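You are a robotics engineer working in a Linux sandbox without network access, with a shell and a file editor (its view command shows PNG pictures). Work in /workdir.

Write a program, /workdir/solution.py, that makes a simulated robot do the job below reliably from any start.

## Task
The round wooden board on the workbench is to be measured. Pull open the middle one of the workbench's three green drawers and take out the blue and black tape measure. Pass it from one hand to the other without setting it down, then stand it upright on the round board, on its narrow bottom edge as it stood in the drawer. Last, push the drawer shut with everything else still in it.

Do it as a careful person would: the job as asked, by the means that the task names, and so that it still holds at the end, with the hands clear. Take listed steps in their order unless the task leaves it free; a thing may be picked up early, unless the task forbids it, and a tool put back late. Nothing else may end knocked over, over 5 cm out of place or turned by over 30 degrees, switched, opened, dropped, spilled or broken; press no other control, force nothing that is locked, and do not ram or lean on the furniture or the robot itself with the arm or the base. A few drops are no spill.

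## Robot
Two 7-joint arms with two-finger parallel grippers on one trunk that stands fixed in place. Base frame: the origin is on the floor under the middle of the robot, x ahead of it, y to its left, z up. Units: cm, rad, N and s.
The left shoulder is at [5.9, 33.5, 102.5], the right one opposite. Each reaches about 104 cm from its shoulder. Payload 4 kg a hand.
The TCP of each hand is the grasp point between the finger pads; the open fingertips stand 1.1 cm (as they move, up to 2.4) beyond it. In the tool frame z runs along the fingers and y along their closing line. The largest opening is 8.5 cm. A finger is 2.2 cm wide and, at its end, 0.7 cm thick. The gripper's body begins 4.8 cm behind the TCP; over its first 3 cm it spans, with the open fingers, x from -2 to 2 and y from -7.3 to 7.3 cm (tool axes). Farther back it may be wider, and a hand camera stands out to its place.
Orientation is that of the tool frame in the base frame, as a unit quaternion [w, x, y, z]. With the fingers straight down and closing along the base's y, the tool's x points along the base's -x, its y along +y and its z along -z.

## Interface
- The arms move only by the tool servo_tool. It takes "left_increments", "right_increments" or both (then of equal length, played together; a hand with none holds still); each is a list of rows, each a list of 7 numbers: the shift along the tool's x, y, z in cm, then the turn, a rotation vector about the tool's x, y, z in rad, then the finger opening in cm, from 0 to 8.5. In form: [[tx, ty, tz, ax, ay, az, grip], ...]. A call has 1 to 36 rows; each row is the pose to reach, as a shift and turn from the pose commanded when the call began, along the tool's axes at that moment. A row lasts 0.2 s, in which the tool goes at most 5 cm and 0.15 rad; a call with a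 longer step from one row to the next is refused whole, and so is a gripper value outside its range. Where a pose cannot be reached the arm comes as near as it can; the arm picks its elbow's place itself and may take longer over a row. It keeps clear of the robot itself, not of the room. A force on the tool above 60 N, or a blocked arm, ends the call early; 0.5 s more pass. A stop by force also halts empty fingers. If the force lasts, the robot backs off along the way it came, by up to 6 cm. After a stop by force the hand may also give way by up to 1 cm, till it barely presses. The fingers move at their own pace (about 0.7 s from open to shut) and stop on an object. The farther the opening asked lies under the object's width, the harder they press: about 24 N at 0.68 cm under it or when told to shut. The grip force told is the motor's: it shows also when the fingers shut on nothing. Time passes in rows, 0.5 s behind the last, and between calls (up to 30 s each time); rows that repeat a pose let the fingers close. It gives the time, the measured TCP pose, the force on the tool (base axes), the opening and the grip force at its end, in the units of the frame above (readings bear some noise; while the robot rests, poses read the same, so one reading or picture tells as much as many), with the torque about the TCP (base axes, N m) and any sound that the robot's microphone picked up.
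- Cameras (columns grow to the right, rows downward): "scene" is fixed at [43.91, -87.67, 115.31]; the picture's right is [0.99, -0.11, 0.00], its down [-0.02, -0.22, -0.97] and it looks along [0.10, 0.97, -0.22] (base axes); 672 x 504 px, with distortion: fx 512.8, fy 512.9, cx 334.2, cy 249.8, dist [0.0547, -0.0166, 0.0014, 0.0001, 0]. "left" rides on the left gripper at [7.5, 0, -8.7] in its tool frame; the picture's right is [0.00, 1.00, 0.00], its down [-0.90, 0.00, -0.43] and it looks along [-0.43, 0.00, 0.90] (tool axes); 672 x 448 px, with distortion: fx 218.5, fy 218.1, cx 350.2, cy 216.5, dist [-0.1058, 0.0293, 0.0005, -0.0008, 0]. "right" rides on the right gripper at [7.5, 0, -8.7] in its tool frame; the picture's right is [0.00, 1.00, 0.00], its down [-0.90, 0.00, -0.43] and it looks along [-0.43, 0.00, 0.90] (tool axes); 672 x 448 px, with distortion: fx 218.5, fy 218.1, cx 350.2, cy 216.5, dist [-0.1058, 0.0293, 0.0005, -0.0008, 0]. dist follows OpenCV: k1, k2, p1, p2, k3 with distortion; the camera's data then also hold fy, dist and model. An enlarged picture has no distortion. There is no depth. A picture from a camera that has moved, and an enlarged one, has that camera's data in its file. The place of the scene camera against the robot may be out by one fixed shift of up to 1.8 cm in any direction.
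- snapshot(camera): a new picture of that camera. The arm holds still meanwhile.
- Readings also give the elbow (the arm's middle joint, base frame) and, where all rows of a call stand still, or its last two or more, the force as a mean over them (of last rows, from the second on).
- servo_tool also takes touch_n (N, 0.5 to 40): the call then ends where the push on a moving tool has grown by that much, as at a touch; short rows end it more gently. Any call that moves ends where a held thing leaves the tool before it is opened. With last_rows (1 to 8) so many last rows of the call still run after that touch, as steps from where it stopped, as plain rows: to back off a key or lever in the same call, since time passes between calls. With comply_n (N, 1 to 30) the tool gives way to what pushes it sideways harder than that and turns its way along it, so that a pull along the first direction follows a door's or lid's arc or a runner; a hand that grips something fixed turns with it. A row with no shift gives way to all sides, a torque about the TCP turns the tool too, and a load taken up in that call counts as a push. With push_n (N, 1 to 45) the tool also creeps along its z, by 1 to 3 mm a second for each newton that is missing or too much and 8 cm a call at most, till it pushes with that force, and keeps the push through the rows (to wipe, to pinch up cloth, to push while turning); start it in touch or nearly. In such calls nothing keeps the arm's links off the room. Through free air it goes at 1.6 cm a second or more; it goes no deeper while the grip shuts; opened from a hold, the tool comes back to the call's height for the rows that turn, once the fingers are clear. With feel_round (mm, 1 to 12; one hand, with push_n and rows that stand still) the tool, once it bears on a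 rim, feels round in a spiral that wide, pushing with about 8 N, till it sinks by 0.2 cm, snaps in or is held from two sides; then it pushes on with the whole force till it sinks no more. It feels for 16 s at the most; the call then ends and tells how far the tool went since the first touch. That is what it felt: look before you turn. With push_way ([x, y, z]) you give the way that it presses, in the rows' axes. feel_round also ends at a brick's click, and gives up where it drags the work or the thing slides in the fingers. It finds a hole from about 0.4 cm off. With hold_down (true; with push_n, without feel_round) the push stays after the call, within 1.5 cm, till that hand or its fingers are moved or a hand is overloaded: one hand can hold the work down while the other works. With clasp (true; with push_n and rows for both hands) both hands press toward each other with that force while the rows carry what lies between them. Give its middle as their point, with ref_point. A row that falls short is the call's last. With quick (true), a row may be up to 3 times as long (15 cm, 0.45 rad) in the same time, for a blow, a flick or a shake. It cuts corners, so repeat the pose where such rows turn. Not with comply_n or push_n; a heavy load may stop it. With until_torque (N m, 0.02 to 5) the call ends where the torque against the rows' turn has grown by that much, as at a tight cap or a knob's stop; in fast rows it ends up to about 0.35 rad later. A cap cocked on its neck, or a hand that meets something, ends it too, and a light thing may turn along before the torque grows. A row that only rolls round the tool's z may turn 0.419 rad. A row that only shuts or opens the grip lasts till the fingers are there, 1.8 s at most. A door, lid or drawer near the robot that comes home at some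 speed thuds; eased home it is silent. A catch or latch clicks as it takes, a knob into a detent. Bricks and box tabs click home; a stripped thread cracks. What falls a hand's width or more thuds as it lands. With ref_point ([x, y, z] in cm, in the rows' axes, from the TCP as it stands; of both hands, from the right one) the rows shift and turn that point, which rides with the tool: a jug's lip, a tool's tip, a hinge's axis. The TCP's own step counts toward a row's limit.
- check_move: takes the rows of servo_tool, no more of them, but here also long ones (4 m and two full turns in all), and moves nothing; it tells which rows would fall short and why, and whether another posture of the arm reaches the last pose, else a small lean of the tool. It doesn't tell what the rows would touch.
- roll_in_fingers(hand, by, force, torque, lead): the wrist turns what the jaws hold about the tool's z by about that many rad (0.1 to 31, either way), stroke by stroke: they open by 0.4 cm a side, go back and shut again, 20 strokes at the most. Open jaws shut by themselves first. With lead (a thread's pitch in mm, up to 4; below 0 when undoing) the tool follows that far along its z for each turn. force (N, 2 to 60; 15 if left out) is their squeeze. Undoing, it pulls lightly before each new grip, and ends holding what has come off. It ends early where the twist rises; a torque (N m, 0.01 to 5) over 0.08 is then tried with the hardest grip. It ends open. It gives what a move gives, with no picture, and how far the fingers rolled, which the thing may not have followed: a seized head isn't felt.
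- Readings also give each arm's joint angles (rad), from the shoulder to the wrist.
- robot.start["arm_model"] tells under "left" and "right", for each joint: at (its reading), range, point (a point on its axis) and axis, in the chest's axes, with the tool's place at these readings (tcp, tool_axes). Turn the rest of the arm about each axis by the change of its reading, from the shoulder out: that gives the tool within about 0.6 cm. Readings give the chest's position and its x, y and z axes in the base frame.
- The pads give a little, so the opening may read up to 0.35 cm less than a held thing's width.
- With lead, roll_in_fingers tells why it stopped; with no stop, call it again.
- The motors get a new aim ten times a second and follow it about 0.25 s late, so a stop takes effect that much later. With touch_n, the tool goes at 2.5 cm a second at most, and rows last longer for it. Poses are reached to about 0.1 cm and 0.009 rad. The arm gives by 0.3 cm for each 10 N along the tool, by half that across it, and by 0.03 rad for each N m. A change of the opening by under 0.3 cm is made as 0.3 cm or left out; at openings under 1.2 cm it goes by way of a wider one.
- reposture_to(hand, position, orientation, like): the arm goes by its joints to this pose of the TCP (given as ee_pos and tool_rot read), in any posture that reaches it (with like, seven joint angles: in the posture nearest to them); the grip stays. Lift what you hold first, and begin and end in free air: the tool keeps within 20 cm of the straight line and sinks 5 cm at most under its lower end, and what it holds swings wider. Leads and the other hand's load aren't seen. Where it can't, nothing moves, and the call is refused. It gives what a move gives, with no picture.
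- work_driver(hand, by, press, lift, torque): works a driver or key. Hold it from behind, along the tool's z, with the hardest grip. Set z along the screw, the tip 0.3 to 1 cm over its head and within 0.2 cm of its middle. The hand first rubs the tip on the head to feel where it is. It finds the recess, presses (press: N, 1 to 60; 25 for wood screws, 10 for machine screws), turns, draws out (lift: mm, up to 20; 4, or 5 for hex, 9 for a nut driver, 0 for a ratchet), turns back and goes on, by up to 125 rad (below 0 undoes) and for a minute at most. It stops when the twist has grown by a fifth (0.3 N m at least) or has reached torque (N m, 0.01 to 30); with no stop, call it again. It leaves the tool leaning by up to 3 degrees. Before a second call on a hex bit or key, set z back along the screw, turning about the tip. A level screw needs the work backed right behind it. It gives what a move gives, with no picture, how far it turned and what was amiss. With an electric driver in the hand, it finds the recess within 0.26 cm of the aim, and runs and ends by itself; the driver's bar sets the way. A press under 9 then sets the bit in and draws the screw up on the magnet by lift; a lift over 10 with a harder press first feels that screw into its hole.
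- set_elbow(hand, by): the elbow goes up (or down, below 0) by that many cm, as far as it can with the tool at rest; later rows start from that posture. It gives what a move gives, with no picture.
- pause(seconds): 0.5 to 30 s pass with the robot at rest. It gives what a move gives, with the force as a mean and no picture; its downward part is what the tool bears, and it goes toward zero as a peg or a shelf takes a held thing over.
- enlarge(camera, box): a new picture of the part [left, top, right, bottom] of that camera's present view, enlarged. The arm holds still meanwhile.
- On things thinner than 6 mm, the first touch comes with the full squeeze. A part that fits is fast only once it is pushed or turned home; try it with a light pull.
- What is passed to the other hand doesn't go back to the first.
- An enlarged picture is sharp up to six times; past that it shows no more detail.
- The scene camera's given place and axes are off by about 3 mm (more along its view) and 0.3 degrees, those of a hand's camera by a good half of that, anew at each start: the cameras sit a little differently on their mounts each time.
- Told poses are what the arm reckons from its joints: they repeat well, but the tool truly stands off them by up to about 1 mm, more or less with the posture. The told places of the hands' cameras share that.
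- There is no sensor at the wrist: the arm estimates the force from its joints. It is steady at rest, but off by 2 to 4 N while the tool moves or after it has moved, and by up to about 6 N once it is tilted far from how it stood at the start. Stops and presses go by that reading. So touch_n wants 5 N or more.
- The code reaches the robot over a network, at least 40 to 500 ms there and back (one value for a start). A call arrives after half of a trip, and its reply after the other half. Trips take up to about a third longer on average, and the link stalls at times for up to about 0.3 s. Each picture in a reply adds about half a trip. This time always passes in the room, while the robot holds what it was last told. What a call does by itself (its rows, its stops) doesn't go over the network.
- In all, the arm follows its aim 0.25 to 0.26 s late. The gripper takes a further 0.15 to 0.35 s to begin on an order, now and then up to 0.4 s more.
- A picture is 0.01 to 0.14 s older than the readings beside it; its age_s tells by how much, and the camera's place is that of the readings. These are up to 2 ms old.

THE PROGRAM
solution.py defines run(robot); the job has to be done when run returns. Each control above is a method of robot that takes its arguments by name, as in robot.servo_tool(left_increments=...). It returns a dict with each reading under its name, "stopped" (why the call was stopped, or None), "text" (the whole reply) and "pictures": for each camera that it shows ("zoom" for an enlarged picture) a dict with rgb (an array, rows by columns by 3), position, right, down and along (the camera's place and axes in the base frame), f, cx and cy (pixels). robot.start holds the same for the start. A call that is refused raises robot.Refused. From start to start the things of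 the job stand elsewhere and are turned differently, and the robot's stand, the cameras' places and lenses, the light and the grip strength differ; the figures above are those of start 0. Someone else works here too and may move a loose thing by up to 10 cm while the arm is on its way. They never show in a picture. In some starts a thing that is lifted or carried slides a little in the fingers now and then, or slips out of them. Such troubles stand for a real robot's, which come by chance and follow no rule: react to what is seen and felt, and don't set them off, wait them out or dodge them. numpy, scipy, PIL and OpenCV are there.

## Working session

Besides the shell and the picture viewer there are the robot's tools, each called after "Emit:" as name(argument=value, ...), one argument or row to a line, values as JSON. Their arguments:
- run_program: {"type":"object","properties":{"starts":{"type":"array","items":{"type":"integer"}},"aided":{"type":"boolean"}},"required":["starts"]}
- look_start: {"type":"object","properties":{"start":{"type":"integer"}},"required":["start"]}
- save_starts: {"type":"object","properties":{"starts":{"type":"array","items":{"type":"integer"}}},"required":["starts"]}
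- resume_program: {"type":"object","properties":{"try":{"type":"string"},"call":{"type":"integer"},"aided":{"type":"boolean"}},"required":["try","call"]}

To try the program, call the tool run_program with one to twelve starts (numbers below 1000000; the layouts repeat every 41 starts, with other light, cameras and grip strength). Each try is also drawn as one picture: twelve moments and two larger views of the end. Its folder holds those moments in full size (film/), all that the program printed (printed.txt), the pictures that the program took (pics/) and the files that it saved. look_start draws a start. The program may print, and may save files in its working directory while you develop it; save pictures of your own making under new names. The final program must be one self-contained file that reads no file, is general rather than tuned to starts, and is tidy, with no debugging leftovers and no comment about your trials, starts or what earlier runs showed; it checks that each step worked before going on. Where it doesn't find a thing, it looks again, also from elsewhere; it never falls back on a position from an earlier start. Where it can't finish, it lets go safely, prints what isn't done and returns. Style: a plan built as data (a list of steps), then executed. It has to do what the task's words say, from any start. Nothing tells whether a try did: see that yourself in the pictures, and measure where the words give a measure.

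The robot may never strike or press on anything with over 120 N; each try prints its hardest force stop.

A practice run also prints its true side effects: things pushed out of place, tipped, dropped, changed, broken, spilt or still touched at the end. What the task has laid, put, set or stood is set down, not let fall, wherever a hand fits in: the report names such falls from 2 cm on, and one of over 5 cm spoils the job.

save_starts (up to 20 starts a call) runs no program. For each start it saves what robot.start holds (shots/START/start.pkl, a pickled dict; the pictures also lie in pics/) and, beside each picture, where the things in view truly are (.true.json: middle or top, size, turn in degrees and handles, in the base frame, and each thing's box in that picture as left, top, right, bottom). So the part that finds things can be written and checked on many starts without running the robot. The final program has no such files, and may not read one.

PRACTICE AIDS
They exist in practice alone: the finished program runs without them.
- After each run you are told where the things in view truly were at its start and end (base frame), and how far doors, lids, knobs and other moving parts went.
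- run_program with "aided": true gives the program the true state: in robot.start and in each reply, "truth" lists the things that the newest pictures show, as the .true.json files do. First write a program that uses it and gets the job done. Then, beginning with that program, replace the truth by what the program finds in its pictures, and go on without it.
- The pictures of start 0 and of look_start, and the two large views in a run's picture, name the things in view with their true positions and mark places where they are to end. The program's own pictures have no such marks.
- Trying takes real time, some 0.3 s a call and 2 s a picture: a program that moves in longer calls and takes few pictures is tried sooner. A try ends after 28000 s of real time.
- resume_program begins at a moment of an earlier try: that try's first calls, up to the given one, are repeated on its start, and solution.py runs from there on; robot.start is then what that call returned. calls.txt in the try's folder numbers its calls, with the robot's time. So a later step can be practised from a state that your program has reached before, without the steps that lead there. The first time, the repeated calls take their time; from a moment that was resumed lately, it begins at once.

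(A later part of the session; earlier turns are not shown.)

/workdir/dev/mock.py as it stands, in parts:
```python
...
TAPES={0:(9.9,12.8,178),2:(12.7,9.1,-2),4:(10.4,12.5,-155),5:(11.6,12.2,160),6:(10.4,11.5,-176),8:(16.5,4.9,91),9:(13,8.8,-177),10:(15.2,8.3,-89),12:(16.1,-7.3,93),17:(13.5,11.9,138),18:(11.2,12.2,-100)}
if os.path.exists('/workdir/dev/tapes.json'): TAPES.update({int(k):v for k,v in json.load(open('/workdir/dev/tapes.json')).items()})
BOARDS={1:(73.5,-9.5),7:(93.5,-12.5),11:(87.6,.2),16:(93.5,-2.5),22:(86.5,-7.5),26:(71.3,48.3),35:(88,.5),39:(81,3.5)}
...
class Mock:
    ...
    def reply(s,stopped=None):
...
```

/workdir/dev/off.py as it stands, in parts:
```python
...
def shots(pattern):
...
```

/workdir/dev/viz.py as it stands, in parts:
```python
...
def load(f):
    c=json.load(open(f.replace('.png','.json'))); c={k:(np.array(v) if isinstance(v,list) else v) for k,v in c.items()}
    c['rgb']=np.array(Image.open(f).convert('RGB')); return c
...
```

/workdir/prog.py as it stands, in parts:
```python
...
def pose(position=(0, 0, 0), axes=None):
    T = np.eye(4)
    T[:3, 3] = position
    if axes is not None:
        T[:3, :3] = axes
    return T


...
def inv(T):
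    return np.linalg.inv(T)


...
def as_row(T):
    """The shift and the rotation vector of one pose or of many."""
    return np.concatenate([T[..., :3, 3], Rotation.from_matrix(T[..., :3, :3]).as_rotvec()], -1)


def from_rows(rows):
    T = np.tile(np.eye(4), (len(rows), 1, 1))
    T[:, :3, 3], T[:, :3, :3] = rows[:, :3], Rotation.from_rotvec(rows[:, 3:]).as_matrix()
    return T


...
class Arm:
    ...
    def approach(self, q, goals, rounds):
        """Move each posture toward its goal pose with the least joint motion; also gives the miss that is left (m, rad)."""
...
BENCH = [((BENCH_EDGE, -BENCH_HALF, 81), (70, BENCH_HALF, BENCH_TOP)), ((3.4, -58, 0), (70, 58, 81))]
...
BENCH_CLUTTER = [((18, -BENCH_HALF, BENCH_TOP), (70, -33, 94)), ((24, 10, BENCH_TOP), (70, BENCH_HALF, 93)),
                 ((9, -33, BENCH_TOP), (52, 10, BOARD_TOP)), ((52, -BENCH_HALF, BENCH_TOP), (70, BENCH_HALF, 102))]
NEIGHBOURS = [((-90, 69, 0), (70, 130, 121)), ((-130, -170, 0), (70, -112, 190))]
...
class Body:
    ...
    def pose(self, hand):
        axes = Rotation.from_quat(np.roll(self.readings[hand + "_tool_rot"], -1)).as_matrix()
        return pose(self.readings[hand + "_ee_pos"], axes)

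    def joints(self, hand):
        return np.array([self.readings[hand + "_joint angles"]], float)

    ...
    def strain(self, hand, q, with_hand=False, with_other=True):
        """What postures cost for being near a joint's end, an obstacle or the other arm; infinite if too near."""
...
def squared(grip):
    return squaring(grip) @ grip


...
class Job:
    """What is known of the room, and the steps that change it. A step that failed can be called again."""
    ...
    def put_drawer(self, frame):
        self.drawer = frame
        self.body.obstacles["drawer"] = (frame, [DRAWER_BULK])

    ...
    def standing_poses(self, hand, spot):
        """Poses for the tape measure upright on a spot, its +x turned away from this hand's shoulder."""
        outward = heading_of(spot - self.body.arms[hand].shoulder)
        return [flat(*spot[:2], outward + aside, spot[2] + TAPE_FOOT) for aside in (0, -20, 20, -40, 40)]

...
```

Emit:
run_program(
  starts=[34,32,73,38,39,40,1033,1053,10279,10282],
)

```text
start 34: the program ran to its end; ended at 288 s after 119 calls; force stops 0; side effects: none; picture: runs/016_start34/film.png
truly, at the start (base frame, cm): measuring drawer middle [71.9, 3.0, 71.5], slid to -0.0 (shut 0.0, open 32.0); cherry cheese board middle [87.9, -11.8, 86.0], turned -89.0 degrees
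truly, at the end (base frame, cm): measuring drawer middle [71.9, 3.0, 71.5], slid to 0.0 (shut 0.0, open 32.0); tape measure middle [87.9, -11.7, 90.3], turned 15.0 degrees; cherry cheese board middle [87.9, -11.8, 86.0], turned -89.0 degrees; hand brush middle [81.5, -44.0, 88.9], turned 92.0 degrees
truly, parts that move: measuring drawer slides from 0 (shut) to 320 (open) mm: -0 at the start, -0 to 294.8 on the way, 0 at the end; rest clamp lever turns from 0 (shut) to 70 (open) degrees: 0 at the start, 0 to 0 on the way, 0 at the end; base clamp lever turns from 0 (shut) to 60 (open) degrees: 0 at the start, 0 to 0 on the way, 0 at the end; calliper leg turns from 0 (shut) to 70 (open) degrees: 0 at the start, 0 to 0 on the way, 0 at the end; abrasives drawer slides from 0 (shut) to 320 (open) mm: 0 at the start, 0 to 0 on the way, 0 at the end; finishes cupboard door turns from 0 (shut) to 105 (open) degrees: 0 at the start, 0 to 0 on the way, 0 at the end; lathe parts drawer slides from 0 (shut) to 320 (open) mm: 0 at the start, 0 to 0 on the way, 0 at the end; tool rest turns from -30 (shut) to 10 (open) degrees: -0 at the start, -0 to -0 on the way, -0 at the end
[68 162s] serv right stopped in row 7 (right hand): the held thing left the tool; the commanded pose is now the measured one
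stand it on the round board: the tape measure slipped from the right hand
Done.

start 32: the program ran to its end; ended at 255 s after 99 calls; force stops 0; side effects: none; picture: runs/016_start32/film.png
truly, at the start (base frame, cm): measuring drawer middle [71.9, 13.0, 71.5], slid to 0.0 (shut 0.0, open 32.0); cherry cheese board middle [82.8, -1.9, 86.0], turned 148.0 degrees
truly, at the end (base frame, cm): measuring drawer middle [71.9, 13.0, 71.5], slid to 0.0 (shut 0.0, open 32.0); tape measure middle [83.0, -1.8, 90.3], turned -158.0 degrees; cherry cheese board middle [82.8, -1.9, 86.0], turned 148.0 degrees; hand brush middle [81.5, -33.9, 88.9], turned 92.0 degrees
truly, parts that move: measuring drawer slides from 0 (shut) to 320 (open) mm: 0 at the start, 0 to 294.2 on the way, 0 at the end; calliper leg turns from 0 (shut) to 70 (open) degrees: 0 at the start, 0 to 0 on the way, 0 at the end; abrasives drawer slides from 0 (shut) to 320 (open) mm: 0 at the start, 0 to 0 on the way, 0 at the end; finishes cupboard door turns from 0 (shut) to 105 (open) degrees: 0 at the start, 0 to 0 on the way, 0 at the end; lathe parts drawer slides from 0 (shut) to 320 (open) mm: 0 at the start, 0 to 0 on the way, 0 at the end; belt door turns from 0 (shut) to 85 (open) degrees: 0 at the start, 0 to 0 on the way, 0 at the end; belt tension lever turns from 0 (shut) to 22 (open) degrees: -0 at the start, -0 to -0 on the way, -0 at the end
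Done.

start 73: the program ran to its end; ended at 233 s after 96 calls; force stops 0; side effects: none; picture: runs/016_start73/film.png
truly, at the start (base frame, cm): 
truly, at the end (base frame, cm): measuring drawer middle [71.9, 13.0, 71.5], slid to -0.0 (shut 0.0, open 32.0); tape measure middle [83.1, -1.8, 90.3], turned -157.0 degrees; cherry cheese board middle [82.8, -1.9, 86.0], turned 148.0 degrees; red-capped centre marker middle [25.5, 95.2, 107.2], turned 0.0 degrees; hook magnet middle [29.0, 96.6, 107.7], turned 0.0 degrees; hex key middle [28.5, 95.6, 97.4], turned 0.0 degrees; steel drift pin middle [24.2, 93.4, 93.2], turned 0.0 degrees; speed dial middle [20.9, 98.6, 117.5], turned to 54.0 degrees (shut 0.0, open 270.0); belt door middle [11.8, 97.4, 103.0], turned to 0.0 degrees (shut 0.0, open 85.0); start button middle [13.0, 100.1, 118.8], slid to -0.0 (shut 0.0, open 0.4); round magnet middle [30.0, 96.8, 88.4], turned 0.0 degrees; tool rest middle [55.4, 93.4, 103.6], turned to -0.0 degrees (shut -30.0, open 10.0); rest clamp lever middle [58.3, 87.2, 95.0], turned to 0.0 degrees (shut 0.0, open 70.0); hand brush middle [81.5, -33.9, 88.9], turned 92.0 degrees
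truly, parts that move: measuring drawer slides from 0 (shut) to 320 (open) mm: 0 at the start, 0 to 297 on the way, -0 at the end; lathe parts drawer slides from 0 (shut) to 320 (open) mm: 0 at the start, 0 to 0 on the way, 0 at the end; rest clamp lever turns from 0 (shut) to 70 (open) degrees: 0 at the start, 0 to 0 on the way, 0 at the end; tool rest turns from -30 (shut) to 10 (open) degrees: -0 at the start, -0 to -0 on the way, -0 at the end; speed dial turns from 0 (shut) to 270 (open) degrees: 54 at the start, 54 to 54 on the way, 54 at the end; calliper leg turns from 0 (shut) to 70 (open) degrees: 0 at the start, 0 to 0 on the way, 0 at the end; abrasives drawer slides from 0 (shut) to 320 (open) mm: 0 at the start, 0 to 0 on the way, 0 at the end; finishes cupboard door turns from 0 (shut) to 105 (open) degrees: 0 at the start, 0 to 0 on the way, 0 at the end
Done.

start 38: the program ran to its end; ended at 204 s after 81 calls; force stops 0; side effects: none; picture: runs/016_start38/film.png
truly, at the start (base frame, cm): measuring drawer middle [71.9, 8.0, 71.5], slid to 0.0 (shut 0.0, open 32.0); cherry cheese board middle [72.5, -2.7, 86.0], turned -46.0 degrees
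truly, at the end (base frame, cm): measuring drawer middle [71.9, 8.0, 71.5], slid to -0.0 (shut 0.0, open 32.0); tape measure middle [72.3, -2.5, 90.3], turned 65.0 degrees; cherry cheese board middle [72.5, -2.7, 86.0], turned -46.0 degrees; red-capped centre marker middle [25.5, 90.2, 107.2], turned 0.0 degrees; hook magnet middle [29.0, 91.6, 107.7], turned 0.0 degrees; hex key middle [28.5, 90.6, 97.4], turned 0.0 degrees; rest clamp lever middle [58.3, 82.2, 95.0], turned to 0.0 degrees (shut 0.0, open 70.0); tool rest middle [55.4, 88.4, 103.6], turned to -0.0 degrees (shut -30.0, open 10.0); steel drift pin middle [24.2, 88.4, 93.2], turned 0.0 degrees; belt door middle [11.8, 92.4, 103.0], turned to 0.0 degrees (shut 0.0, open 85.0); base clamp lever middle [57.8, 80.3, 80.6], turned to 0.0 degrees (shut 0.0, open 60.0)
truly, parts that move: measuring drawer slides from 0 (shut) to 320 (open) mm: 0 at the start, 0 to 224.6 on the way, -0 at the end; speed dial turns from 0 (shut) to 270 (open) degrees: 54 at the start, 54 to 54 on the way, 54 at the end; belt door turns from 0 (shut) to 85 (open) degrees: 0 at the start, 0 to 0 on the way, 0 at the end; stop button slides from 0 (shut) to 4 (open) mm: -0 at the start, -0 to -0 on the way, -0 at the end; tool rest turns from -30 (shut) to 10 (open) degrees: -0 at the start, -0 to -0 on the way, -0 at the end; rest clamp lever turns from 0 (shut) to 70 (open) degrees: 0 at the start, 0 to 0 on the way, 0 at the end; lathe spindle turns from 0 (shut) to 360 (open) degrees: -0 at the start, -0 to -0 on the way, -0 at the end; sanding pad turns from 0 (shut) to 360 (open) degrees: -0 at the start, -0 to -0 on the way, -0 at the end
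Done.

start 39: the program ran to its end; ended at 164 s after 63 calls; force stops 0; side effects: none; picture: runs/016_start39/film.png
truly, at the start (base frame, cm): 
truly, at the end (base frame, cm): measuring drawer middle [71.9, 13.0, 71.5], slid to 0.0 (shut 0.0, open 32.0); tape measure middle [81.8, 4.1, 90.3], turned 27.0 degrees; cherry cheese board middle [81.3, 3.8, 86.0], turned -92.0 degrees; hook magnet middle [29.0, 96.6, 107.7], turned 0.0 degrees; hex key middle [28.5, 95.6, 97.4], turned 0.0 degrees; steel drift pin middle [24.2, 93.4, 93.2], turned 0.0 degrees; belt door middle [11.8, 97.4, 103.0], turned to 0.0 degrees (shut 0.0, open 85.0); start button middle [13.0, 100.1, 118.8], slid to -0.0 (shut 0.0, open 0.4); round magnet middle [30.0, 96.8, 88.4], turned 0.0 degrees; stop button middle [8.0, 100.1, 118.8], slid to -0.0 (shut 0.0, open 0.4); tool rest middle [55.4, 93.3, 103.6], turned to -0.0 degrees (shut -30.0, open 10.0); rest clamp lever middle [58.3, 87.2, 95.0], turned to 0.0 degrees (shut 0.0, open 70.0)
truly, parts that move: measuring drawer slides from 0 (shut) to 320 (open) mm: 223.9 at the start, -0 to 223.9 on the way, 0 at the end; tool rest turns from -30 (shut) to 10 (open) degrees: -0 at the start, -0 to -0 on the way, -0 at the end; speed dial turns from 0 (shut) to 270 (open) degrees: 54 at the start, 54 to 54 on the way, 54 at the end; abrasives drawer slides from 0 (shut) to 320 (open) mm: 0 at the start, 0 to 0 on the way, 0 at the end; finishes cupboard door turns from 0 (shut) to 105 (open) degrees: 0 at the start, 0 to 0 on the way, 0 at the end; lathe parts drawer slides from 0 (shut) to 320 (open) mm: 0 at the start, 0 to 0 on the way, 0 at the end; belt door turns from 0 (shut) to 85 (open) degrees: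 0 at the start, 0 to 0 on the way, 0 at the end; start button slides from 0 (shut) to 4 (open) mm: -0 at the start, -0 to -0 on the way, -0 at the end
Done.

start 40: the program ran to its end; ended at 181 s after 65 calls; force stops 0; side effects: none; picture: runs/016_start40/film.png
truly, at the start (base frame, cm): measuring drawer middle [71.9, 8.0, 71.5], slid to 0.0 (shut 0.0, open 32.0); cherry cheese board middle [87.7, -9.8, 86.0], turned -94.0 degrees
truly, at the end (base frame, cm): measuring drawer middle [71.9, 8.0, 71.5], slid to 0.0 (shut 0.0, open 32.0); tape measure middle [88.6, -9.2, 90.3], turned -164.0 degrees; cherry cheese board middle [87.7, -9.8, 86.0], turned -94.0 degrees
truly, parts that move: measuring drawer slides from 0 (shut) to 320 (open) mm: 0 at the start, 0 to 225.2 on the way, 0 at the end; rest clamp lever turns from 0 (shut) to 70 (open) degrees: 0 at the start, 0 to 0 on the way, 0 at the end; base clamp lever turns from 0 (shut) to 60 (open) degrees: 0 at the start, 0 to 0 on the way, 0 at the end; abrasives drawer slides from 0 (shut) to 320 (open) mm: 0 at the start, 0 to 0 on the way, 0 at the end; calliper leg turns from 0 (shut) to 70 (open) degrees: 0 at the start, 0 to 0 on the way, 0 at the end; finishes cupboard door turns from 0 (shut) to 105 (open) degrees: 0 at the start, 0 to 0 on the way, 0 at the end; lathe parts drawer slides from 0 (shut) to 320 (open) mm: 0 at the start, 0 to 0 on the way, 0 at the end
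Done.

start 1033: the program ran to its end; ended at 217 s after 87 calls; force stops 0; side effects: none; picture: runs/016_start1033/film.png
truly, at the start (base frame, cm): measuring drawer middle [71.9, 3.0, 71.5], slid to 0.0 (shut 0.0, open 32.0); cherry cheese board middle [80.5, -13.5, 86.0], turned 177.0 degrees
truly, at the end (base frame, cm): measuring drawer middle [71.9, 3.0, 71.5], slid to 0.0 (shut 0.0, open 32.0); tape measure middle [80.8, -13.5, 90.3], turned -165.0 degrees; cherry cheese board middle [80.5, -13.5, 86.0], turned 177.0 degrees; tool rest middle [55.4, 83.4, 103.6], turned to -0.0 degrees (shut -30.0, open 10.0); rest clamp lever middle [58.3, 77.2, 95.0], turned to 0.0 degrees (shut 0.0, open 70.0); belt door middle [11.8, 87.4, 103.0], turned to 0.0 degrees (shut 0.0, open 85.0); base clamp lever middle [57.8, 75.3, 80.6], turned to 0.0 degrees (shut 0.0, open 60.0); hand brush middle [81.5, -43.9, 88.9], turned 92.0 degrees
truly, parts that move: measuring drawer slides from 0 (shut) to 320 (open) mm: 0 at the start, 0 to 295.6 on the way, 0 at the end; abrasives drawer slides from 0 (shut) to 320 (open) mm: 0 at the start, 0 to 0 on the way, 0 at the end; lathe parts drawer slides from 0 (shut) to 320 (open) mm: 0 at the start, 0 to 0 on the way, 0 at the end; tool rest turns from -30 (shut) to 10 (open) degrees: -0 at the start, -0 to -0 on the way, -0 at the end; rest clamp lever turns from 0 (shut) to 70 (open) degrees: 0 at the start, 0 to 0 on the way, 0 at the end; speed dial turns from 0 (shut) to 270 (open) degrees: 54 at the start, 54 to 54 on the way, 54 at the end; belt door turns from 0 (shut) to 85 (open) degrees: 0 at the start, 0 to 0 on the way, 0 at the end; base clamp lever turns from 0 (shut) to 60 (open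) degrees: 0 at the start, 0 to 0 on the way, 0 at the end
Done.

start 1053: the program ran to its end; ended at 216 s after 91 calls; force stops 0; side effects: none; picture: runs/016_start1053/film.png
truly, at the start (base frame, cm): measuring drawer middle [71.9, -2.0, 71.5], slid to 0.0 (shut 0.0, open 32.0); cherry cheese board middle [70.3, -21.4, 86.0], turned 90.0 degrees; sanding disc middle [83.5, 7.8, 85.6], turned -82.0 degrees; sanding disc middle [83.5, 15.0, 85.6], turned -91.0 degrees; disc tray middle [83.5, 15.0, 85.9], turned 90.0 degrees; hand brush middle [81.5, -48.9, 88.9], turned 92.0 degrees
truly, at the end (base frame, cm): measuring drawer middle [71.9, -2.0, 71.5], slid to 0.0 (shut 0.0, open 32.0); tape measure middle [70.5, -20.4, 90.3], turned 51.0 degrees; cherry cheese board middle [70.3, -21.4, 86.0], turned 90.0 degrees; red-capped centre marker middle [25.5, 80.2, 107.2], turned 0.0 degrees; hook magnet middle [29.0, 81.6, 107.7], turned 0.0 degrees; steel drift pin middle [24.2, 78.4, 93.2], turned 0.0 degrees; speed dial middle [20.9, 83.6, 117.5], turned to 54.0 degrees (shut 0.0, open 270.0); belt door middle [11.8, 82.4, 103.0], turned to 0.0 degrees (shut 0.0, open 85.0); start button middle [13.0, 85.1, 118.8], slid to -0.0 (shut 0.0, open 0.4); stop button middle [8.0, 85.1, 118.8], slid to -0.0 (shut 0.0, open 0.4)
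truly, parts that move: measuring drawer slides from 0 (shut) to 320 (open) mm: 0 at the start, 0 to 297.3 on the way, 0 at the end; calliper leg turns from 0 (shut) to 70 (open) degrees: 0 at the start, 0 to 0 on the way, 0 at the end; abrasives drawer slides from 0 (shut) to 320 (open) mm: 0 at the start, 0 to 0 on the way, 0 at the end; finishes cupboard door turns from 0 (shut) to 105 (open) degrees: 0 at the start, 0 to 0 on the way, 0 at the end; tool rest turns from -30 (shut) to 10 (open) degrees: -0 at the start, -0 to -0 on the way, -0 at the end; speed dial turns from 0 (shut) to 270 (open) degrees: 54 at the start, 54 to 54 on the way, 54 at the end; rest clamp lever turns from 0 (shut) to 70 (open) degrees: 0 at the start, 0 to 0 on the way, 0 at the end; belt door turns from 0 (shut) to 85 (open) degrees: 0 at the start, 0 to 0 on the way, 0 at the end
[51 119s] serv left left hand out of reach, approached as far as the arm can: row 1 (row 1: joint 4, 6 at its end (1 is at the shoulder); short by 1.6 cm and 0.0 rad)
[52 119s] serv left left hand out of reach, approached as far as the arm can: row 1 (row 1: joint 4, 6 at its end (1 is at the shoulder); short by 1.9 cm and 0.0 rad)
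[53 120s] serv left left hand out of reach, approached as far as the arm can: row 1 (row 1: joint 4, 6 at its end (1 is at the shoulder); short by 1.9 cm and 0.0 rad)
[54 121s] serv left left hand out of reach, approached as far as the arm can: row 1 (row 1: joint 4, 6 at its end (1 is at the shoulder); short by 1.9 cm and 0.0 rad)
Done.

start 10279: the program ran to its end; ended at 196 s after 78 calls; force stops 0; side effects: none; picture: runs/016_start10279/film.png
truly, at the start (base frame, cm): measuring drawer middle [71.9, 13.0, 71.5], slid to -0.0 (shut 0.0, open 32.0); cherry cheese board middle [88.3, -4.9, 86.0], turned 1.0 degrees
truly, at the end (base frame, cm): measuring drawer middle [42.4, 13.0, 71.5], slid to 29.48 (shut 0.0, open 32.0); tape measure middle [59.2, 12.0, 88.3], turned -99.0 degrees; cherry cheese board middle [88.3, -4.9, 86.0], turned 1.0 degrees; outside callipers middle [56.5, 12.4, 68.9], turned 90.0 degrees; calliper leg middle [60.0, 10.6, 68.9], turned to 0.0 degrees (shut 0.0, open 70.0); folding rule middle [42.0, 10.0, 70.3], turned 90.0 degrees; ruler middle [48.5, 13.0, 68.7], turned 90.0 degrees; sanding disc middle [83.5, 22.8, 85.6], turned -82.0 degrees; lathe parts drawer middle [71.9, -24.2, 71.5], slid to 0.0 (shut 0.0, open 32.0); pencil middle [33.0, 8.0, 69.0], turned 95.0 degrees; red-capped centre marker middle [25.5, 95.2, 107.2], turned 0.0 degrees; hook magnet middle [29.0, 96.6, 107.7], turned 0.0 degrees; hand brush middle [81.5, -33.9, 88.9], turned 92.0 degrees; rest clamp lever middle [58.3, 87.2, 95.0], turned to 0.0 degrees (shut 0.0, open 70.0); hex key middle [28.5, 95.6, 97.4], turned 0.0 degrees; tool rest middle [55.4, 93.4, 103.6], turned to -0.0 degrees (shut -30.0, open 10.0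)
truly, parts that move: measuring drawer slides from 0 (shut) to 320 (open) mm: -0 at the start, -0 to 294.8 on the way, 294.8 at the end; calliper leg turns from 0 (shut) to 70 (open) degrees: 0 at the start, 0 to 0 on the way, 0 at the end; abrasives drawer slides from 0 (shut) to 320 (open) mm: 0 at the start, 0 to 0 on the way, 0 at the end; finishes cupboard door turns from 0 (shut) to 105 (open) degrees: 0 at the start, 0 to 0 on the way, 0 at the end; lathe parts drawer slides from 0 (shut) to 320 (open) mm: 0 at the start, 0 to 0 on the way, 0 at the end; tool rest turns from -30 (shut) to 10 (open) degrees: -0 at the start, -0 to -0 on the way, -0 at the end; rest clamp lever turns from 0 (shut) to 70 (open) degrees: 0 at the start, 0 to 0 on the way, 0 at the end
[36 96s] serv left stopped in row 7 (left hand): the held thing left the tool; the commanded pose is now the measured one
take the tape measure out: the tape measure slipped from the left hand
stand it on the round board: no clear way for the arm
stand it on the round board: no clear way for the arm
stand it on the round board: no clear way for the arm
stand it on the round board: no clear way for the arm
Not done: stand it on the round board; move the hands away; push the drawer shut; clear the hands

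start 10282: the program ran to its end; ended at 247 s after 98 calls; force stops 0; side effects: none; picture: runs/016_start10282/film.png
truly, at the start (base frame, cm): measuring drawer middle [71.9, 13.0, 71.5], slid to 0.0 (shut 0.0, open 32.0); cherry cheese board middle [82.8, -1.9, 86.0], turned 148.0 degrees; sanding disc middle [83.5, 30.0, 85.6], turned -91.0 degrees; disc tray middle [83.5, 30.0, 85.9], turned 90.0 degrees
truly, at the end (base frame, cm): measuring drawer middle [71.9, 13.0, 71.5], slid to -0.0 (shut 0.0, open 32.0); tape measure middle [82.8, -2.0, 90.3], turned -158.0 degrees; cherry cheese board middle [82.8, -1.9, 86.0], turned 148.0 degrees; tool rest middle [55.4, 93.4, 103.6], turned to -0.0 degrees (shut -30.0, open 10.0)
truly, parts that move: measuring drawer slides from 0 (shut) to 320 (open) mm: 0 at the start, 0 to 294.1 on the way, -0 at the end; lathe parts drawer slides from 0 (shut) to 320 (open) mm: 0 at the start, 0 to 0 on the way, 0 at the end; speed dial turns from 0 (shut) to 270 (open) degrees: 54 at the start, 54 to 54 on the way, 54 at the end; belt door turns from 0 (shut) to 85 (open) degrees: 0 at the start, 0 to 0 on the way, 0 at the end; tool rest turns from -30 (shut) to 10 (open) degrees: -0 at the start, -0 to -0 on the way, -0 at the end; rest clamp lever turns from 0 (shut) to 70 (open) degrees: 0 at the start, 0 to 0 on the way, 0 at the end; direction switch turns from 0 (shut) to 90 (open) degrees: 0 at the start, 0 to 0 on the way, 0 at the end; calliper leg turns from 0 (shut) to 70 (open) degrees: 0 at the start, 0 to 0 on the way, 0 at the end
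Done.
```

```bash
cd /workdir; echo 10279; sed -n '/^    33 /,$p' runs/016_start10279/log.txt | cut -c1-125 | sed 's/q=.*//' ; echo 34;  sed -n '/^    62 /,/^    72 /p' runs/016_start34/log.txt | sed 's/q=.*//' | cut -c1-150; sed -n '/^    72 /,$p' runs/016_start34/log.txt | grep -v "^    " | cut -c1-120
```

```text
10279
    33 serv l p=[38.79 25.25 79.54] w=4.64,8.52 G=0.0 F=[-0.5  1.3 -1.4] 
    34 serv l p=[38.95 25.24 75.62] w=4.64,8.52 G=0.3 F=[-0.7  0.2  3.2] 
    35 serv l p=[38.94 25.28 75.6 ] w=3.2,8.52 G=38.8 F=[-1.1 -0.5  1.3] 
    36 serv l p=[38.85 25.31 80.58] w=1.27,8.52 G=1.9 F=[ 0.7  1.  -2.2] 
[36 96s] serv left stopped in row 7 (left hand): the held thing left the tool; the commanded pose is now the measured one
    37 serv l p=[38.86 25.31 80.55] w=0.0,8.52 G=27.7 F=[-0.2  0.3 -2.2] 
[37 98s] == take the tape measure out
    38 serv l p=[38.86 25.31 80.55] w=0.0,8.52 G=28.0 F=[-0.2  0.3 -2.2] 
    39 serv l p=[38.86 25.31 80.55] w=0.0,8.52 G=27.9 F=[-0.3  0.2 -2.2] 
    40 serv l p=[38.82 25.32 86.59] w=0.0,8.52 G=27.7 F=[ 1.8  1.6 -2.5] 
    41 serv l p=[32.16 25.33 92.7 ] w=0.0,8.52 G=28.4 F=[ 1.4  1.5 -1.2] 
    42 serv l p=[32.17 25.32 92.7 ] w=8.48,8.52 G=0.2 F=[ 1.7  1.2 -1.2] 
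[43 111s] see_board False 0.4 [88.05 -4.74 87.  ] 
[43 111s] see_tape [17.22 12.   72.  ] 180 up=1 
    44 serv l p=[39.34 25.1  96.53] w=8.48,8.52 G=0.1 F=[ 0.8  0.7 -0.9] 
    45 serv l p=[39.23 25.2  83.58] w=8.48,8.52 G=0.1 F=[-0.7  0.6 -1.9] 
[46 123s] see_tape [17.27 12.2  72.  ] 178 up=1 
    47 serv l p=[40.21 25.11 83.39] w=4.6,8.52 G=0.1 F=[ 0.1  1.3 -1.5] 
    48 serv l p=[40.11 25.19 79.3 ] w=4.6,8.52 G=0.1 F=[ 0.7  1.6 -1.6] 
    49 serv l p=[40.15 25.04 75.49] w=4.6,8.52 G=0.6 F=[ 1.7 -0.3  3.5] 
    50 serv l p=[40.15 25.07 75.37] w=3.2,8.52 G=39.2 F=[ 2.2 -0.5  3.4] 
    51 serv l p=[40.06 25.18 83.19] w=3.2,8.52 G=38.6 F=[ 1.7  0.2 -3.1] 
    52 serv l p=[39.26 25.03 96.65] w=3.2,8.52 G=38.9 F=[ 1.6  0.1 -3.7] 
[52 140s] == pass it to the other hand
    53 serv l p=[39.27 25.03 96.58] w=3.2,8.52 G=38.9 F=[ 1.2 -0.2 -3.8] 
    54 serv l p=[61.24 14.17 96.22] w=3.2,8.52 G=38.8 F=[ 0.1  2.  -5.1] 
    55 repo r p=[ 49.76 -13.43 103.48] w=3.2,8.52 G=0.1 F=[ 0.3 -0.4 -1. ] 
    56 repo r p=[61.25 -0.28 97.97] w=3.2,8.52 G=0.1 F=[-0.8 -1.1  0. ] 
[58 152s] see_hold moved [-0.05 -0.47  1.02]  prior 
    59 serv l p=[61.29 14.2  96.24] w=3.2,8.52 G=39.2 F=[ 0.8  1.4 -3.9] 
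    60 serv r p=[61.38  6.35 94.16] w=3.2,6.01 G=0.1 F=[-2.  -0.1  2.8] 
    61 serv r p=[61.28 12.01 92.43] w=3.2,6.01 G=0.2 F=[-0.6  0.   0.9] 
    62 serv r p=[61.29 12.02 92.47] w=3.2,3.2 G=38.4 F=[-0.6 -0.6  1.8] 
    63 serv l p=[61.31 14.2  96.28] w=4.84,3.2 G=0.1 F=[ 0.9  0.9 -0.2] 
    64 serv l p=[ 61.39  14.2  105.34] w=4.84,3.2 G=0.0 F=[ 0.6  0.6 -1.3] 
[64 166s] == stand it on the round board
    65 serv l p=[ 35.01  57.98 109.81] w=8.52,3.2 G=0.0 F=[-0.3  0.5 -1.4] 
    66 serv r p=[61.3  12.01 92.43] w=8.52,3.2 G=38.9 F=[-0.8 -0.6  2. ] 
[66 172s] == stand it on the round board
    67 serv r p=[61.3  12.01 92.43] w=8.52,3.2 G=38.4 F=[-0.8 -0.6  2. ] 
[67 174s] == stand it on the round board
    68 serv r p=[61.3  12.01 92.43] w=8.52,3.2 G=38.9 F=[-0.8 -0.6  2. ] 
[68 176s] == stand it on the round board
    69 serv r p=[61.3  12.01 92.43] w=8.52,3.2 G=38.7 F=[-0.8 -0.6  2.1] 
    70 serv r p=[61.3  12.01 92.43] w=8.52,3.2 G=38.6 F=[-0.8 -0.5  2.1] 
    71 serv r p=[59.05 10.87 92.48] w=8.52,3.2 G=38.5 F=[1.  1.2 0.1] 
    72 serv r p=[59.1  10.72 90.49] w=8.52,3.2 G=39.0 F=[-0.6  1.   0.7] 
    73 serv r p=[59.08 10.84 88.55] w=8.52,3.2 G=38.6 F=[-0.5  2.1  0.6] 
[73 187s] serv right stopped in row 22 (right hand): the force on the tool changed by as much as was asked; the commanded pos
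    74 serv r p=[59.08 10.84 88.55] w=8.52,3.2 G=38.6 F=[-0.5  2.2  0.4] 
    75 serv r p=[59.05 10.82 88.55] w=8.52,6.04 G=0.0 F=[-0.1  2.4 -0.3] 
    76 serv r p=[58.05  5.16 90.32] w=8.52,6.04 G=0.0 F=[-2.3  0.8  1.9] 
    77 serv r p=[57.09 -0.48 98.07] w=8.52,8.52 G=0.0 F=[-2.4  0.4  1. ] 
[78 195s] see_board True 0.4 [88.05 -4.34 87.  ] 
[78 195s] see_tape [37.43 -1.06 88.4 ] -101 up=1 
34
    62 serv r p=[61.23 13.59 92.95] w=3.21,6.03 G=0.0 F=[-1.4 -0.8 -1.6] 
    63 serv r p=[61.24 13.59 92.98] w=3.21,3.21 G=42.1 F=[-2.  -0.4 -0.4] 
    64 serv l p=[61.24 15.09 97.11] w=4.84,3.21 G=0.1 F=[-0.3  0.  -0.2] 
    65 serv l p=[ 61.13  15.16 106.09] w=4.84,3.21 G=0.1 F=[-0.8  1.  -0.4] 
[65 154s] == stand it on the round board
    66 serv l p=[ 35.04  57.9  109.97] w=8.53,3.21 G=0.1 F=[-0.5  0.3  0.2] 
    67 serv r p=[61.25 13.62 92.92] w=8.53,3.21 G=41.5 F=[-2.4 -0.3 -1.2] 
    68 serv r p=[67.07  1.32 93.68] w=8.53,0.0 G=32.1 F=[-3.6  0.8 -1.2] 
[68 162s] serv right stopped in row 7 (right hand): the held thing left the tool; the commanded pose is now the measured one
    69 serv r p=[67.07  1.32 93.68] w=8.53,0.0 G=31.9 F=[-3.   0.9 -1.7] 
[69 164s] == stand it on the round board
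    70 serv r p=[67.07  1.32 93.69] w=8.53,0.0 G=33.0 F=[-3.3  0.8 -1.7] 
    71 serv r p=[ 53.51   1.38 105.46] w=8.53,0.0 G=32.1 F=[-0.7 -0.4  0.7] 
    72 serv r p=[ 53.52   1.35 105.47] w=8.53,8.48 G=0.1 F=[-0.6  0.1  0.6] 
[73 172s] see_board True 0.4 [ 87.66 -11.38  87.  ] 
[73 172s] see_tape [42.98  4.7  88.4 ] 75 up=1 
[76 180s] see_tape [43.2   4.74 88.4 ] 72 up=1 
[85 198s] see_board True 0.15 [ 88.06 -11.78  87.  ] 
[87 201s] see_board True 0.04 [ 88.06 -11.78  87.  ] 
[87 201s] see_hold moved [ 0.05 -0.52 -3.62]  prior 
[89 207s] serv right stopped in row 22 (right hand): the force on the tool changed by as much as was asked; the commande
[94 214s] see_board True 0.4 [ 88.06 -11.78  87.  ] 
[94 214s] see_tape [ 66.09 -14.72  90.4 ] 15 up=1 
[94 214s] == move the hands away
[95 221s] == push the drawer shut
[112 268s] serv right heard: thud
[113 272s] serv right stopped in row 14 (right hand): the force on the tool changed by as much as was asked; the command
[116 277s] == clear the hands
```

View /workdir/runs/016_start10279/film.png

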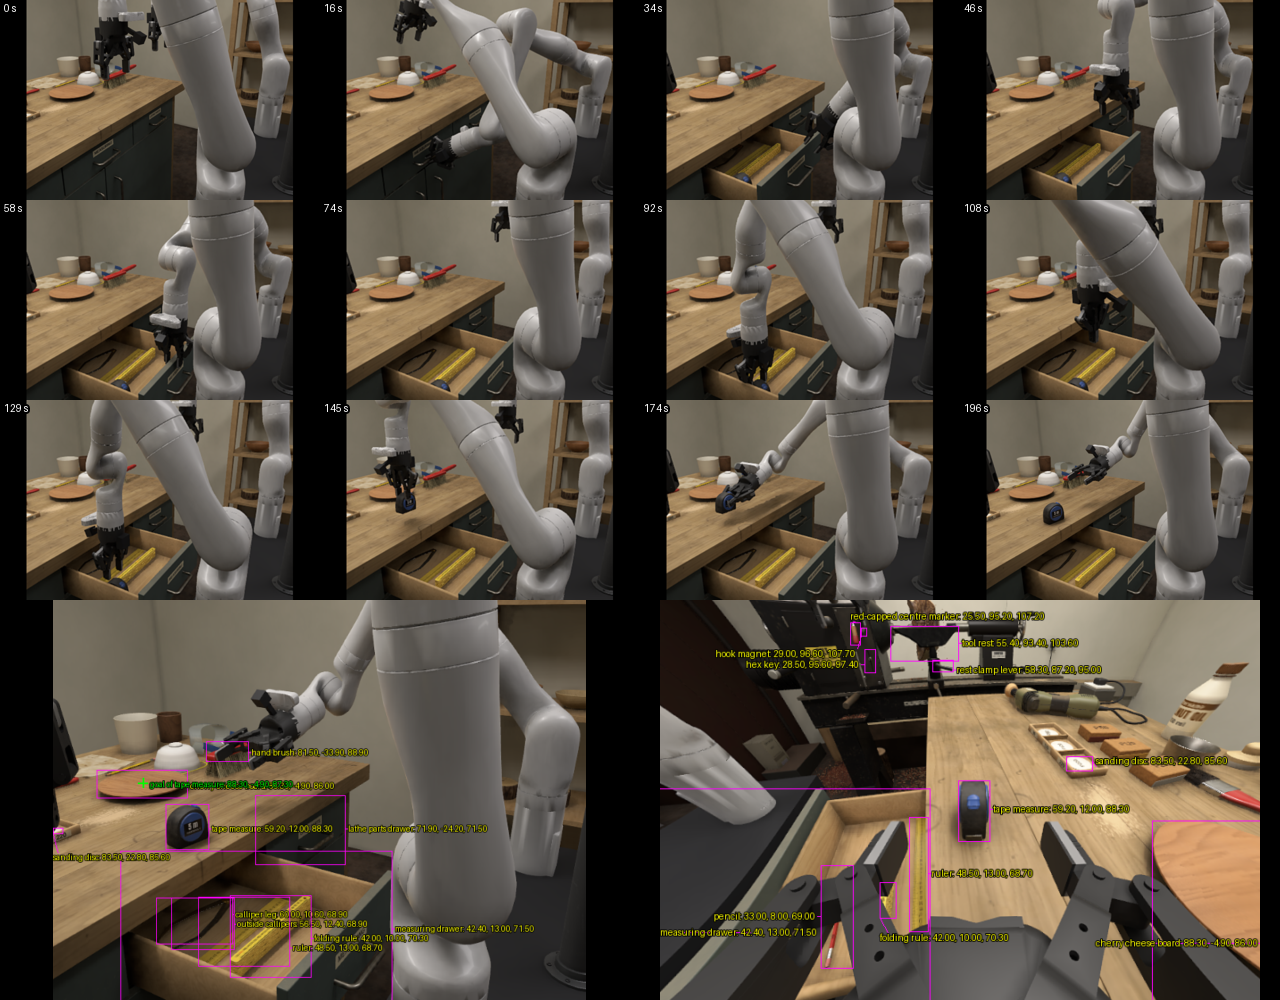

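```bash
cd /workdir; grep -E "^    (5[4-9]|6[0-6]) " runs/016_start10279/log.txt | sed 's/w=.*q=/q=/'; echo; grep -E "^    (4[4-9]|5[0-9]|6[0-2]) " runs/016_start1053/log.txt | sed 's/G=.*q=/q=/'; echo; grep -E "^    (10[7-9]|11[0-5]) " runs/016_start34/log.txt | sed 's/q=.*//'; python3 -c "
import pickle;s=pickle.load(open('shots/29/start.pkl','rb'));print(s['arm_model']['right']['range'])"; grep -h "see_tape" runs/016_start{38,39,40}/log.txt | cut -c1-70
```

```text
    54 serv l p=[61.24 14.17 96.22] q=[ 0.2   0.73 -0.28  1.07  0.19  1.35 -2.02]
    55 repo r p=[ 49.76 -13.43 103.48] q=[ 0.03  0.52  0.05  1.46 -0.71  1.47  1.89]
    56 repo r p=[61.25 -0.28 97.97] q=[ 0.24  0.85  0.3   1.43 -1.44  1.41  2.23]
    59 serv l p=[61.29 14.2  96.24] q=[ 0.2   0.74 -0.28  1.07  0.19  1.35 -2.01]
    60 serv r p=[61.38  6.35 94.16] q=[ 0.28  0.97  0.19  1.43 -1.59  1.35  2.36]
    61 serv r p=[61.28 12.01 92.43] q=[ 0.36  1.02  0.17  1.38 -1.66  1.27  2.35]
    62 serv r p=[61.29 12.02 92.47] q=[ 0.36  1.02  0.16  1.37 -1.66  1.28  2.35]
    63 serv l p=[61.31 14.2  96.28] q=[ 0.2   0.74 -0.28  1.07  0.19  1.35 -2.01]
    64 serv l p=[ 61.39  14.2  105.34] q=[ 0.23  0.72 -0.26  0.8   0.17  1.64 -1.98]
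    65 serv l p=[ 35.01  57.98 109.81] q=[-0.63  0.17  0.11  1.51 -0.02  1.47 -1.53]
    66 serv r p=[61.3  12.01 92.43] q=[ 0.36  1.02  0.16  1.38 -1.66  1.27  2.35]

    45 serv l p=[61.07 -1.25 96.82] w=3.2,8.51 q=[ 0.3   1.08 -1.12  0.64 -2.21 -1.71  0.69]
    46 serv r p=[61.11 -9.05 94.79] w=3.2,6.05 q=[-0.15  0.94 -0.08  1.46 -1.23  1.35  2.37]
    47 serv r p=[60.99 -3.32 93.03] w=3.2,6.0 q=[-0.05  0.96 -0.1   1.48 -1.31  1.26  2.4 ]
    48 serv r p=[61.08 -3.33 92.97] w=3.2,3.2 q=[-0.05  0.96 -0.1   1.47 -1.31  1.26  2.4 ]
    49 serv l p=[61.05 -1.27 96.79] w=4.83,3.2 q=[ 0.3   1.08 -1.12  0.65 -2.21 -1.71  0.69]
    50 serv l p=[ 61.05  -1.21 105.84] w=4.83,3.2 q=[ 0.5   1.07 -1.06  0.15 -2.15 -2.    0.93]
    51 serv l p=[ 61.04  -1.21 106.13] w=4.83,3.2 q=[ 0.52  1.07 -1.05  0.1  -2.13 -2.02  0.95]
    52 serv l p=[ 61.08  -1.22 106.28] w=4.83,3.2 q=[ 0.54  1.08 -1.04  0.07 -2.13 -2.03  0.97]
    53 serv l p=[ 61.06  -1.21 106.36] w=4.83,3.2 q=[ 0.55  1.08 -1.04  0.04 -2.12 -2.03  0.98]
    54 serv l p=[ 60.96  -1.19 106.44] w=4.83,3.2 q=[ 0.55  1.08 -1.04  0.04 -2.12 -2.04  0.98]
    55 serv l p=[ 35.12  58.02 109.83] w=8.51,3.2 q=[-1.51  0.34 -1.12  1.48 -2.84 -1.52 -0.3 ]
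    56 serv r p=[61.05 -3.31 92.93] w=8.51,3.2 q=[-0.05  0.96 -0.1   1.47 -1.31  1.26  2.4 ]
    57 serv r p=[ 61.52 -31.91  94.4 ] w=8.51,3.2 q=[-0.51  0.77  0.03  1.94 -1.58  1.23  2.68]
    59 serv r p=[ 69.46 -21.65  94.4 ] w=8.51,3.2 q=[-0.29  0.82 -0.06  1.8  -1.76  1.05  2.62]
    61 serv r p=[ 69.95 -21.19  92.25] w=8.51,3.2 q=[-0.28  0.86 -0.06  1.79 -1.8   1.04  2.65]
    62 serv r p=[ 69.98 -21.2   90.46] w=8.51,3.2 q=[-0.28  0.9  -0.06  1.79 -1.81  1.05  2.69]

    107 serv r p=[31.67  2.8  76.4 ] w=8.53,3.49 G=0.0 F=[-1.  -0.9 -0.1] 
    108 serv r p=[34.48  2.81 72.87] w=8.53,3.49 G=0.1 F=[-2.  -1.2 -0.4] 
    109 serv r p=[34.47  2.81 72.95] w=8.53,0.97 G=42.1 F=[-2.9 -1.1 -0.8] 
    110 serv r p=[42.49  2.82 72.78] w=8.53,0.97 G=41.6 F=[-8.  -1.1 -1. ] 
    111 serv r p=[49.31  2.82 72.75] w=8.53,0.97 G=41.5 F=[-8.6 -2.1 -0.4] 
    112 serv r p=[51.03  2.81 72.73] w=8.53,0.97 G=41.8 F=[-18.9  -2.9   2.4] 
    113 serv r p=[51.04  2.82 72.72] w=8.53,0.97 G=42.0 F=[-4.3 -0.4 -0.5] 
    114 serv r p=[51.07  2.79 72.81] w=8.53,3.21 G=0.1 F=[-2.   0.4 -0.8] 
    115 serv r p=[47.36  2.85 75.37] w=8.53,3.21 G=0.1 F=[-0.8  0.1 -1. ] 
[[-3.05433, 3.05433], [-2.19911, 2.19911], [-3.05433, 3.05433], [0.03491, 2.53073], [-3.05433, 3.05433], [-2.04204, 2.04204], [-3.05433, 3.05433]]
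[21 51s] see_tape [10.42 11.33 72.  ] -78 up=1 
[27 72s] see_tape [10.77 11.15 72.  ] -79 up=1 
[66 148s] see_tape [ 43.57 -10.41  90.4 ] 65 up=1 
[15 38s] see_tape [11.5   8.86 72.  ] -32 up=1 
[19 55s] see_tape [11.83  8.73 72.  ] -32 up=1 
[50 118s] see_tape [53.51 -9.05 90.4 ] 27 up=1 
[15 40s] see_tape [14.37  6.53 72.  ] -0 up=1 
[21 62s] see_tape [14.22  6.57 72.  ] -1 up=1 
[52 130s] see_tape [ 60.14 -16.71  90.4 ] -163 up=1 
```

```bash
cd /workdir; cat > t3.py <<'E'
import sys,json; sys.path[:0]=['/workdir','/workdir/dev']
from mock import *
S=pickle.load(open('runs/016_start10279/shots.pkl','rb')); k=S[-1]['known']
m=Mock(29); m.q={'left':np.array([[-0.63,0.17,0.11,1.51,-0.02,1.47,-1.53]]),'right':np.array([[0.36,1.02,0.16,1.38,-1.66,1.27,2.35]])}
job=Job(m); b=job.body; b.readings=m.reply(); vars(job).update(k); b.obstacles['bench']=(job.bench,BENCH+BENCH_CLUTTER+NEIGHBOURS); job.put_drawer(job.drawer)
grip=squared(inv(job.hold)); print(grip)
for short in (12,0):
  for stand in job.standing_poses('right',job.board):
    q=b.joints('right'); P=[b.pose('right'),stand@pose((-short,0,4))@grip,stand@grip]
    for A,B in zip(P,P[1:]):
        way=as_row(inv(A)@B); out=[]
        for s in np.linspace(0,1,9)[1:]:
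            q,miss=b.arms['right'].approach(q,A@from_rows(s*way[None]),2); out.append(b.strain('right',q)[0] if miss[0]<5e-3 else -1)
        print(np.array(out),q[0])
E
python3 t3.py
```

```text
[[ 0.3  -0.    0.95 -1.23]
 [-0.   -1.   -0.    0.01]
 [ 0.95  0.   -0.3   0.06]
 [ 0.    0.    0.    1.  ]]
[0.37 0.29 0.21 0.15 0.2  0.4  0.72  inf] [ 0.53  0.81  0.31  1.89 -3.03  0.81  2.86]
[inf inf inf inf inf inf inf inf] [ 0.48  1.04  0.28  1.43 -3.02  0.58  2.81]
[0.36 0.25 0.2  0.65 1.67  inf  inf  inf] [ 0.97  0.91  0.55  1.73 -3.95  0.56  3.22]
[inf inf inf inf inf inf inf inf] [ 0.8   1.14  0.58  1.32 -4.    0.37  3.28]
[0.37 0.29 0.28 0.88 1.53 1.98 2.23 2.49] [ 0.19  0.86  0.26  1.71 -2.26  0.97  2.54]
[inf inf inf inf inf inf inf inf] [ 0.26  1.08  0.23  1.3  -2.28  0.77  2.4 ]
[ 0.34  0.19  0.67  2.84   inf   inf -1.   -1.  ] [ 1.11  1.1   0.64  1.26 -5.22  0.7   4.21]
[inf inf inf inf inf inf inf inf] [ 0.85  1.27  0.59  0.93 -5.25  0.65  4.33]
[0.37 1.13 1.67  inf  inf  inf  inf  inf] [ 0.    1.05  0.3   1.22 -1.75  1.24  2.17]
[inf inf inf inf inf inf inf inf] [ 0.13  1.24  0.28  0.91 -1.8   1.06  2.03]
[0.37 0.29 0.22 0.16 0.22 0.35 0.47 2.17] [ 0.53  0.98  0.37  1.44 -2.93  0.53  2.67]
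[2.33 2.49 2.65 2.84 3.06 3.27 3.55 3.92] [ 0.54  1.05  0.39  1.43 -2.97  0.59  2.68]
[ 0.37  0.29  0.22  0.17  0.45   inf   inf -1.  ] [ 0.91  1.13  0.82  1.33 -3.83  0.22  2.98]
[inf inf inf inf inf inf inf inf] [ 0.89  1.2   0.79  1.32 -3.84  0.27  2.96]
[0.37 0.46 0.88 1.28 1.62 1.86 2.12 2.4 ] [ 0.28  1.01  0.25  1.31 -2.21  0.74  2.3 ]
[2.73  inf  inf  inf  inf  inf  inf  inf] [ 0.28  1.08  0.25  1.3  -2.28  0.78  2.38]
[ 0.37  0.29  0.29  1.01   inf   inf -1.   -1.  ] [ 1.2   1.57  1.7   1.21 -4.37 -0.39  2.72]
[-1. inf inf inf inf inf inf inf] [ 1.03  1.72  1.89  0.94 -4.21 -0.69  2.28]
[0.52 1.09 2.04 2.63 2.56  inf  inf  inf] [ 0.13  1.18  0.29  0.91 -1.76  1.07  1.96]
[inf inf inf inf inf inf inf inf] [ 0.13  1.24  0.27  0.91 -1.8   1.06  2.03]
```

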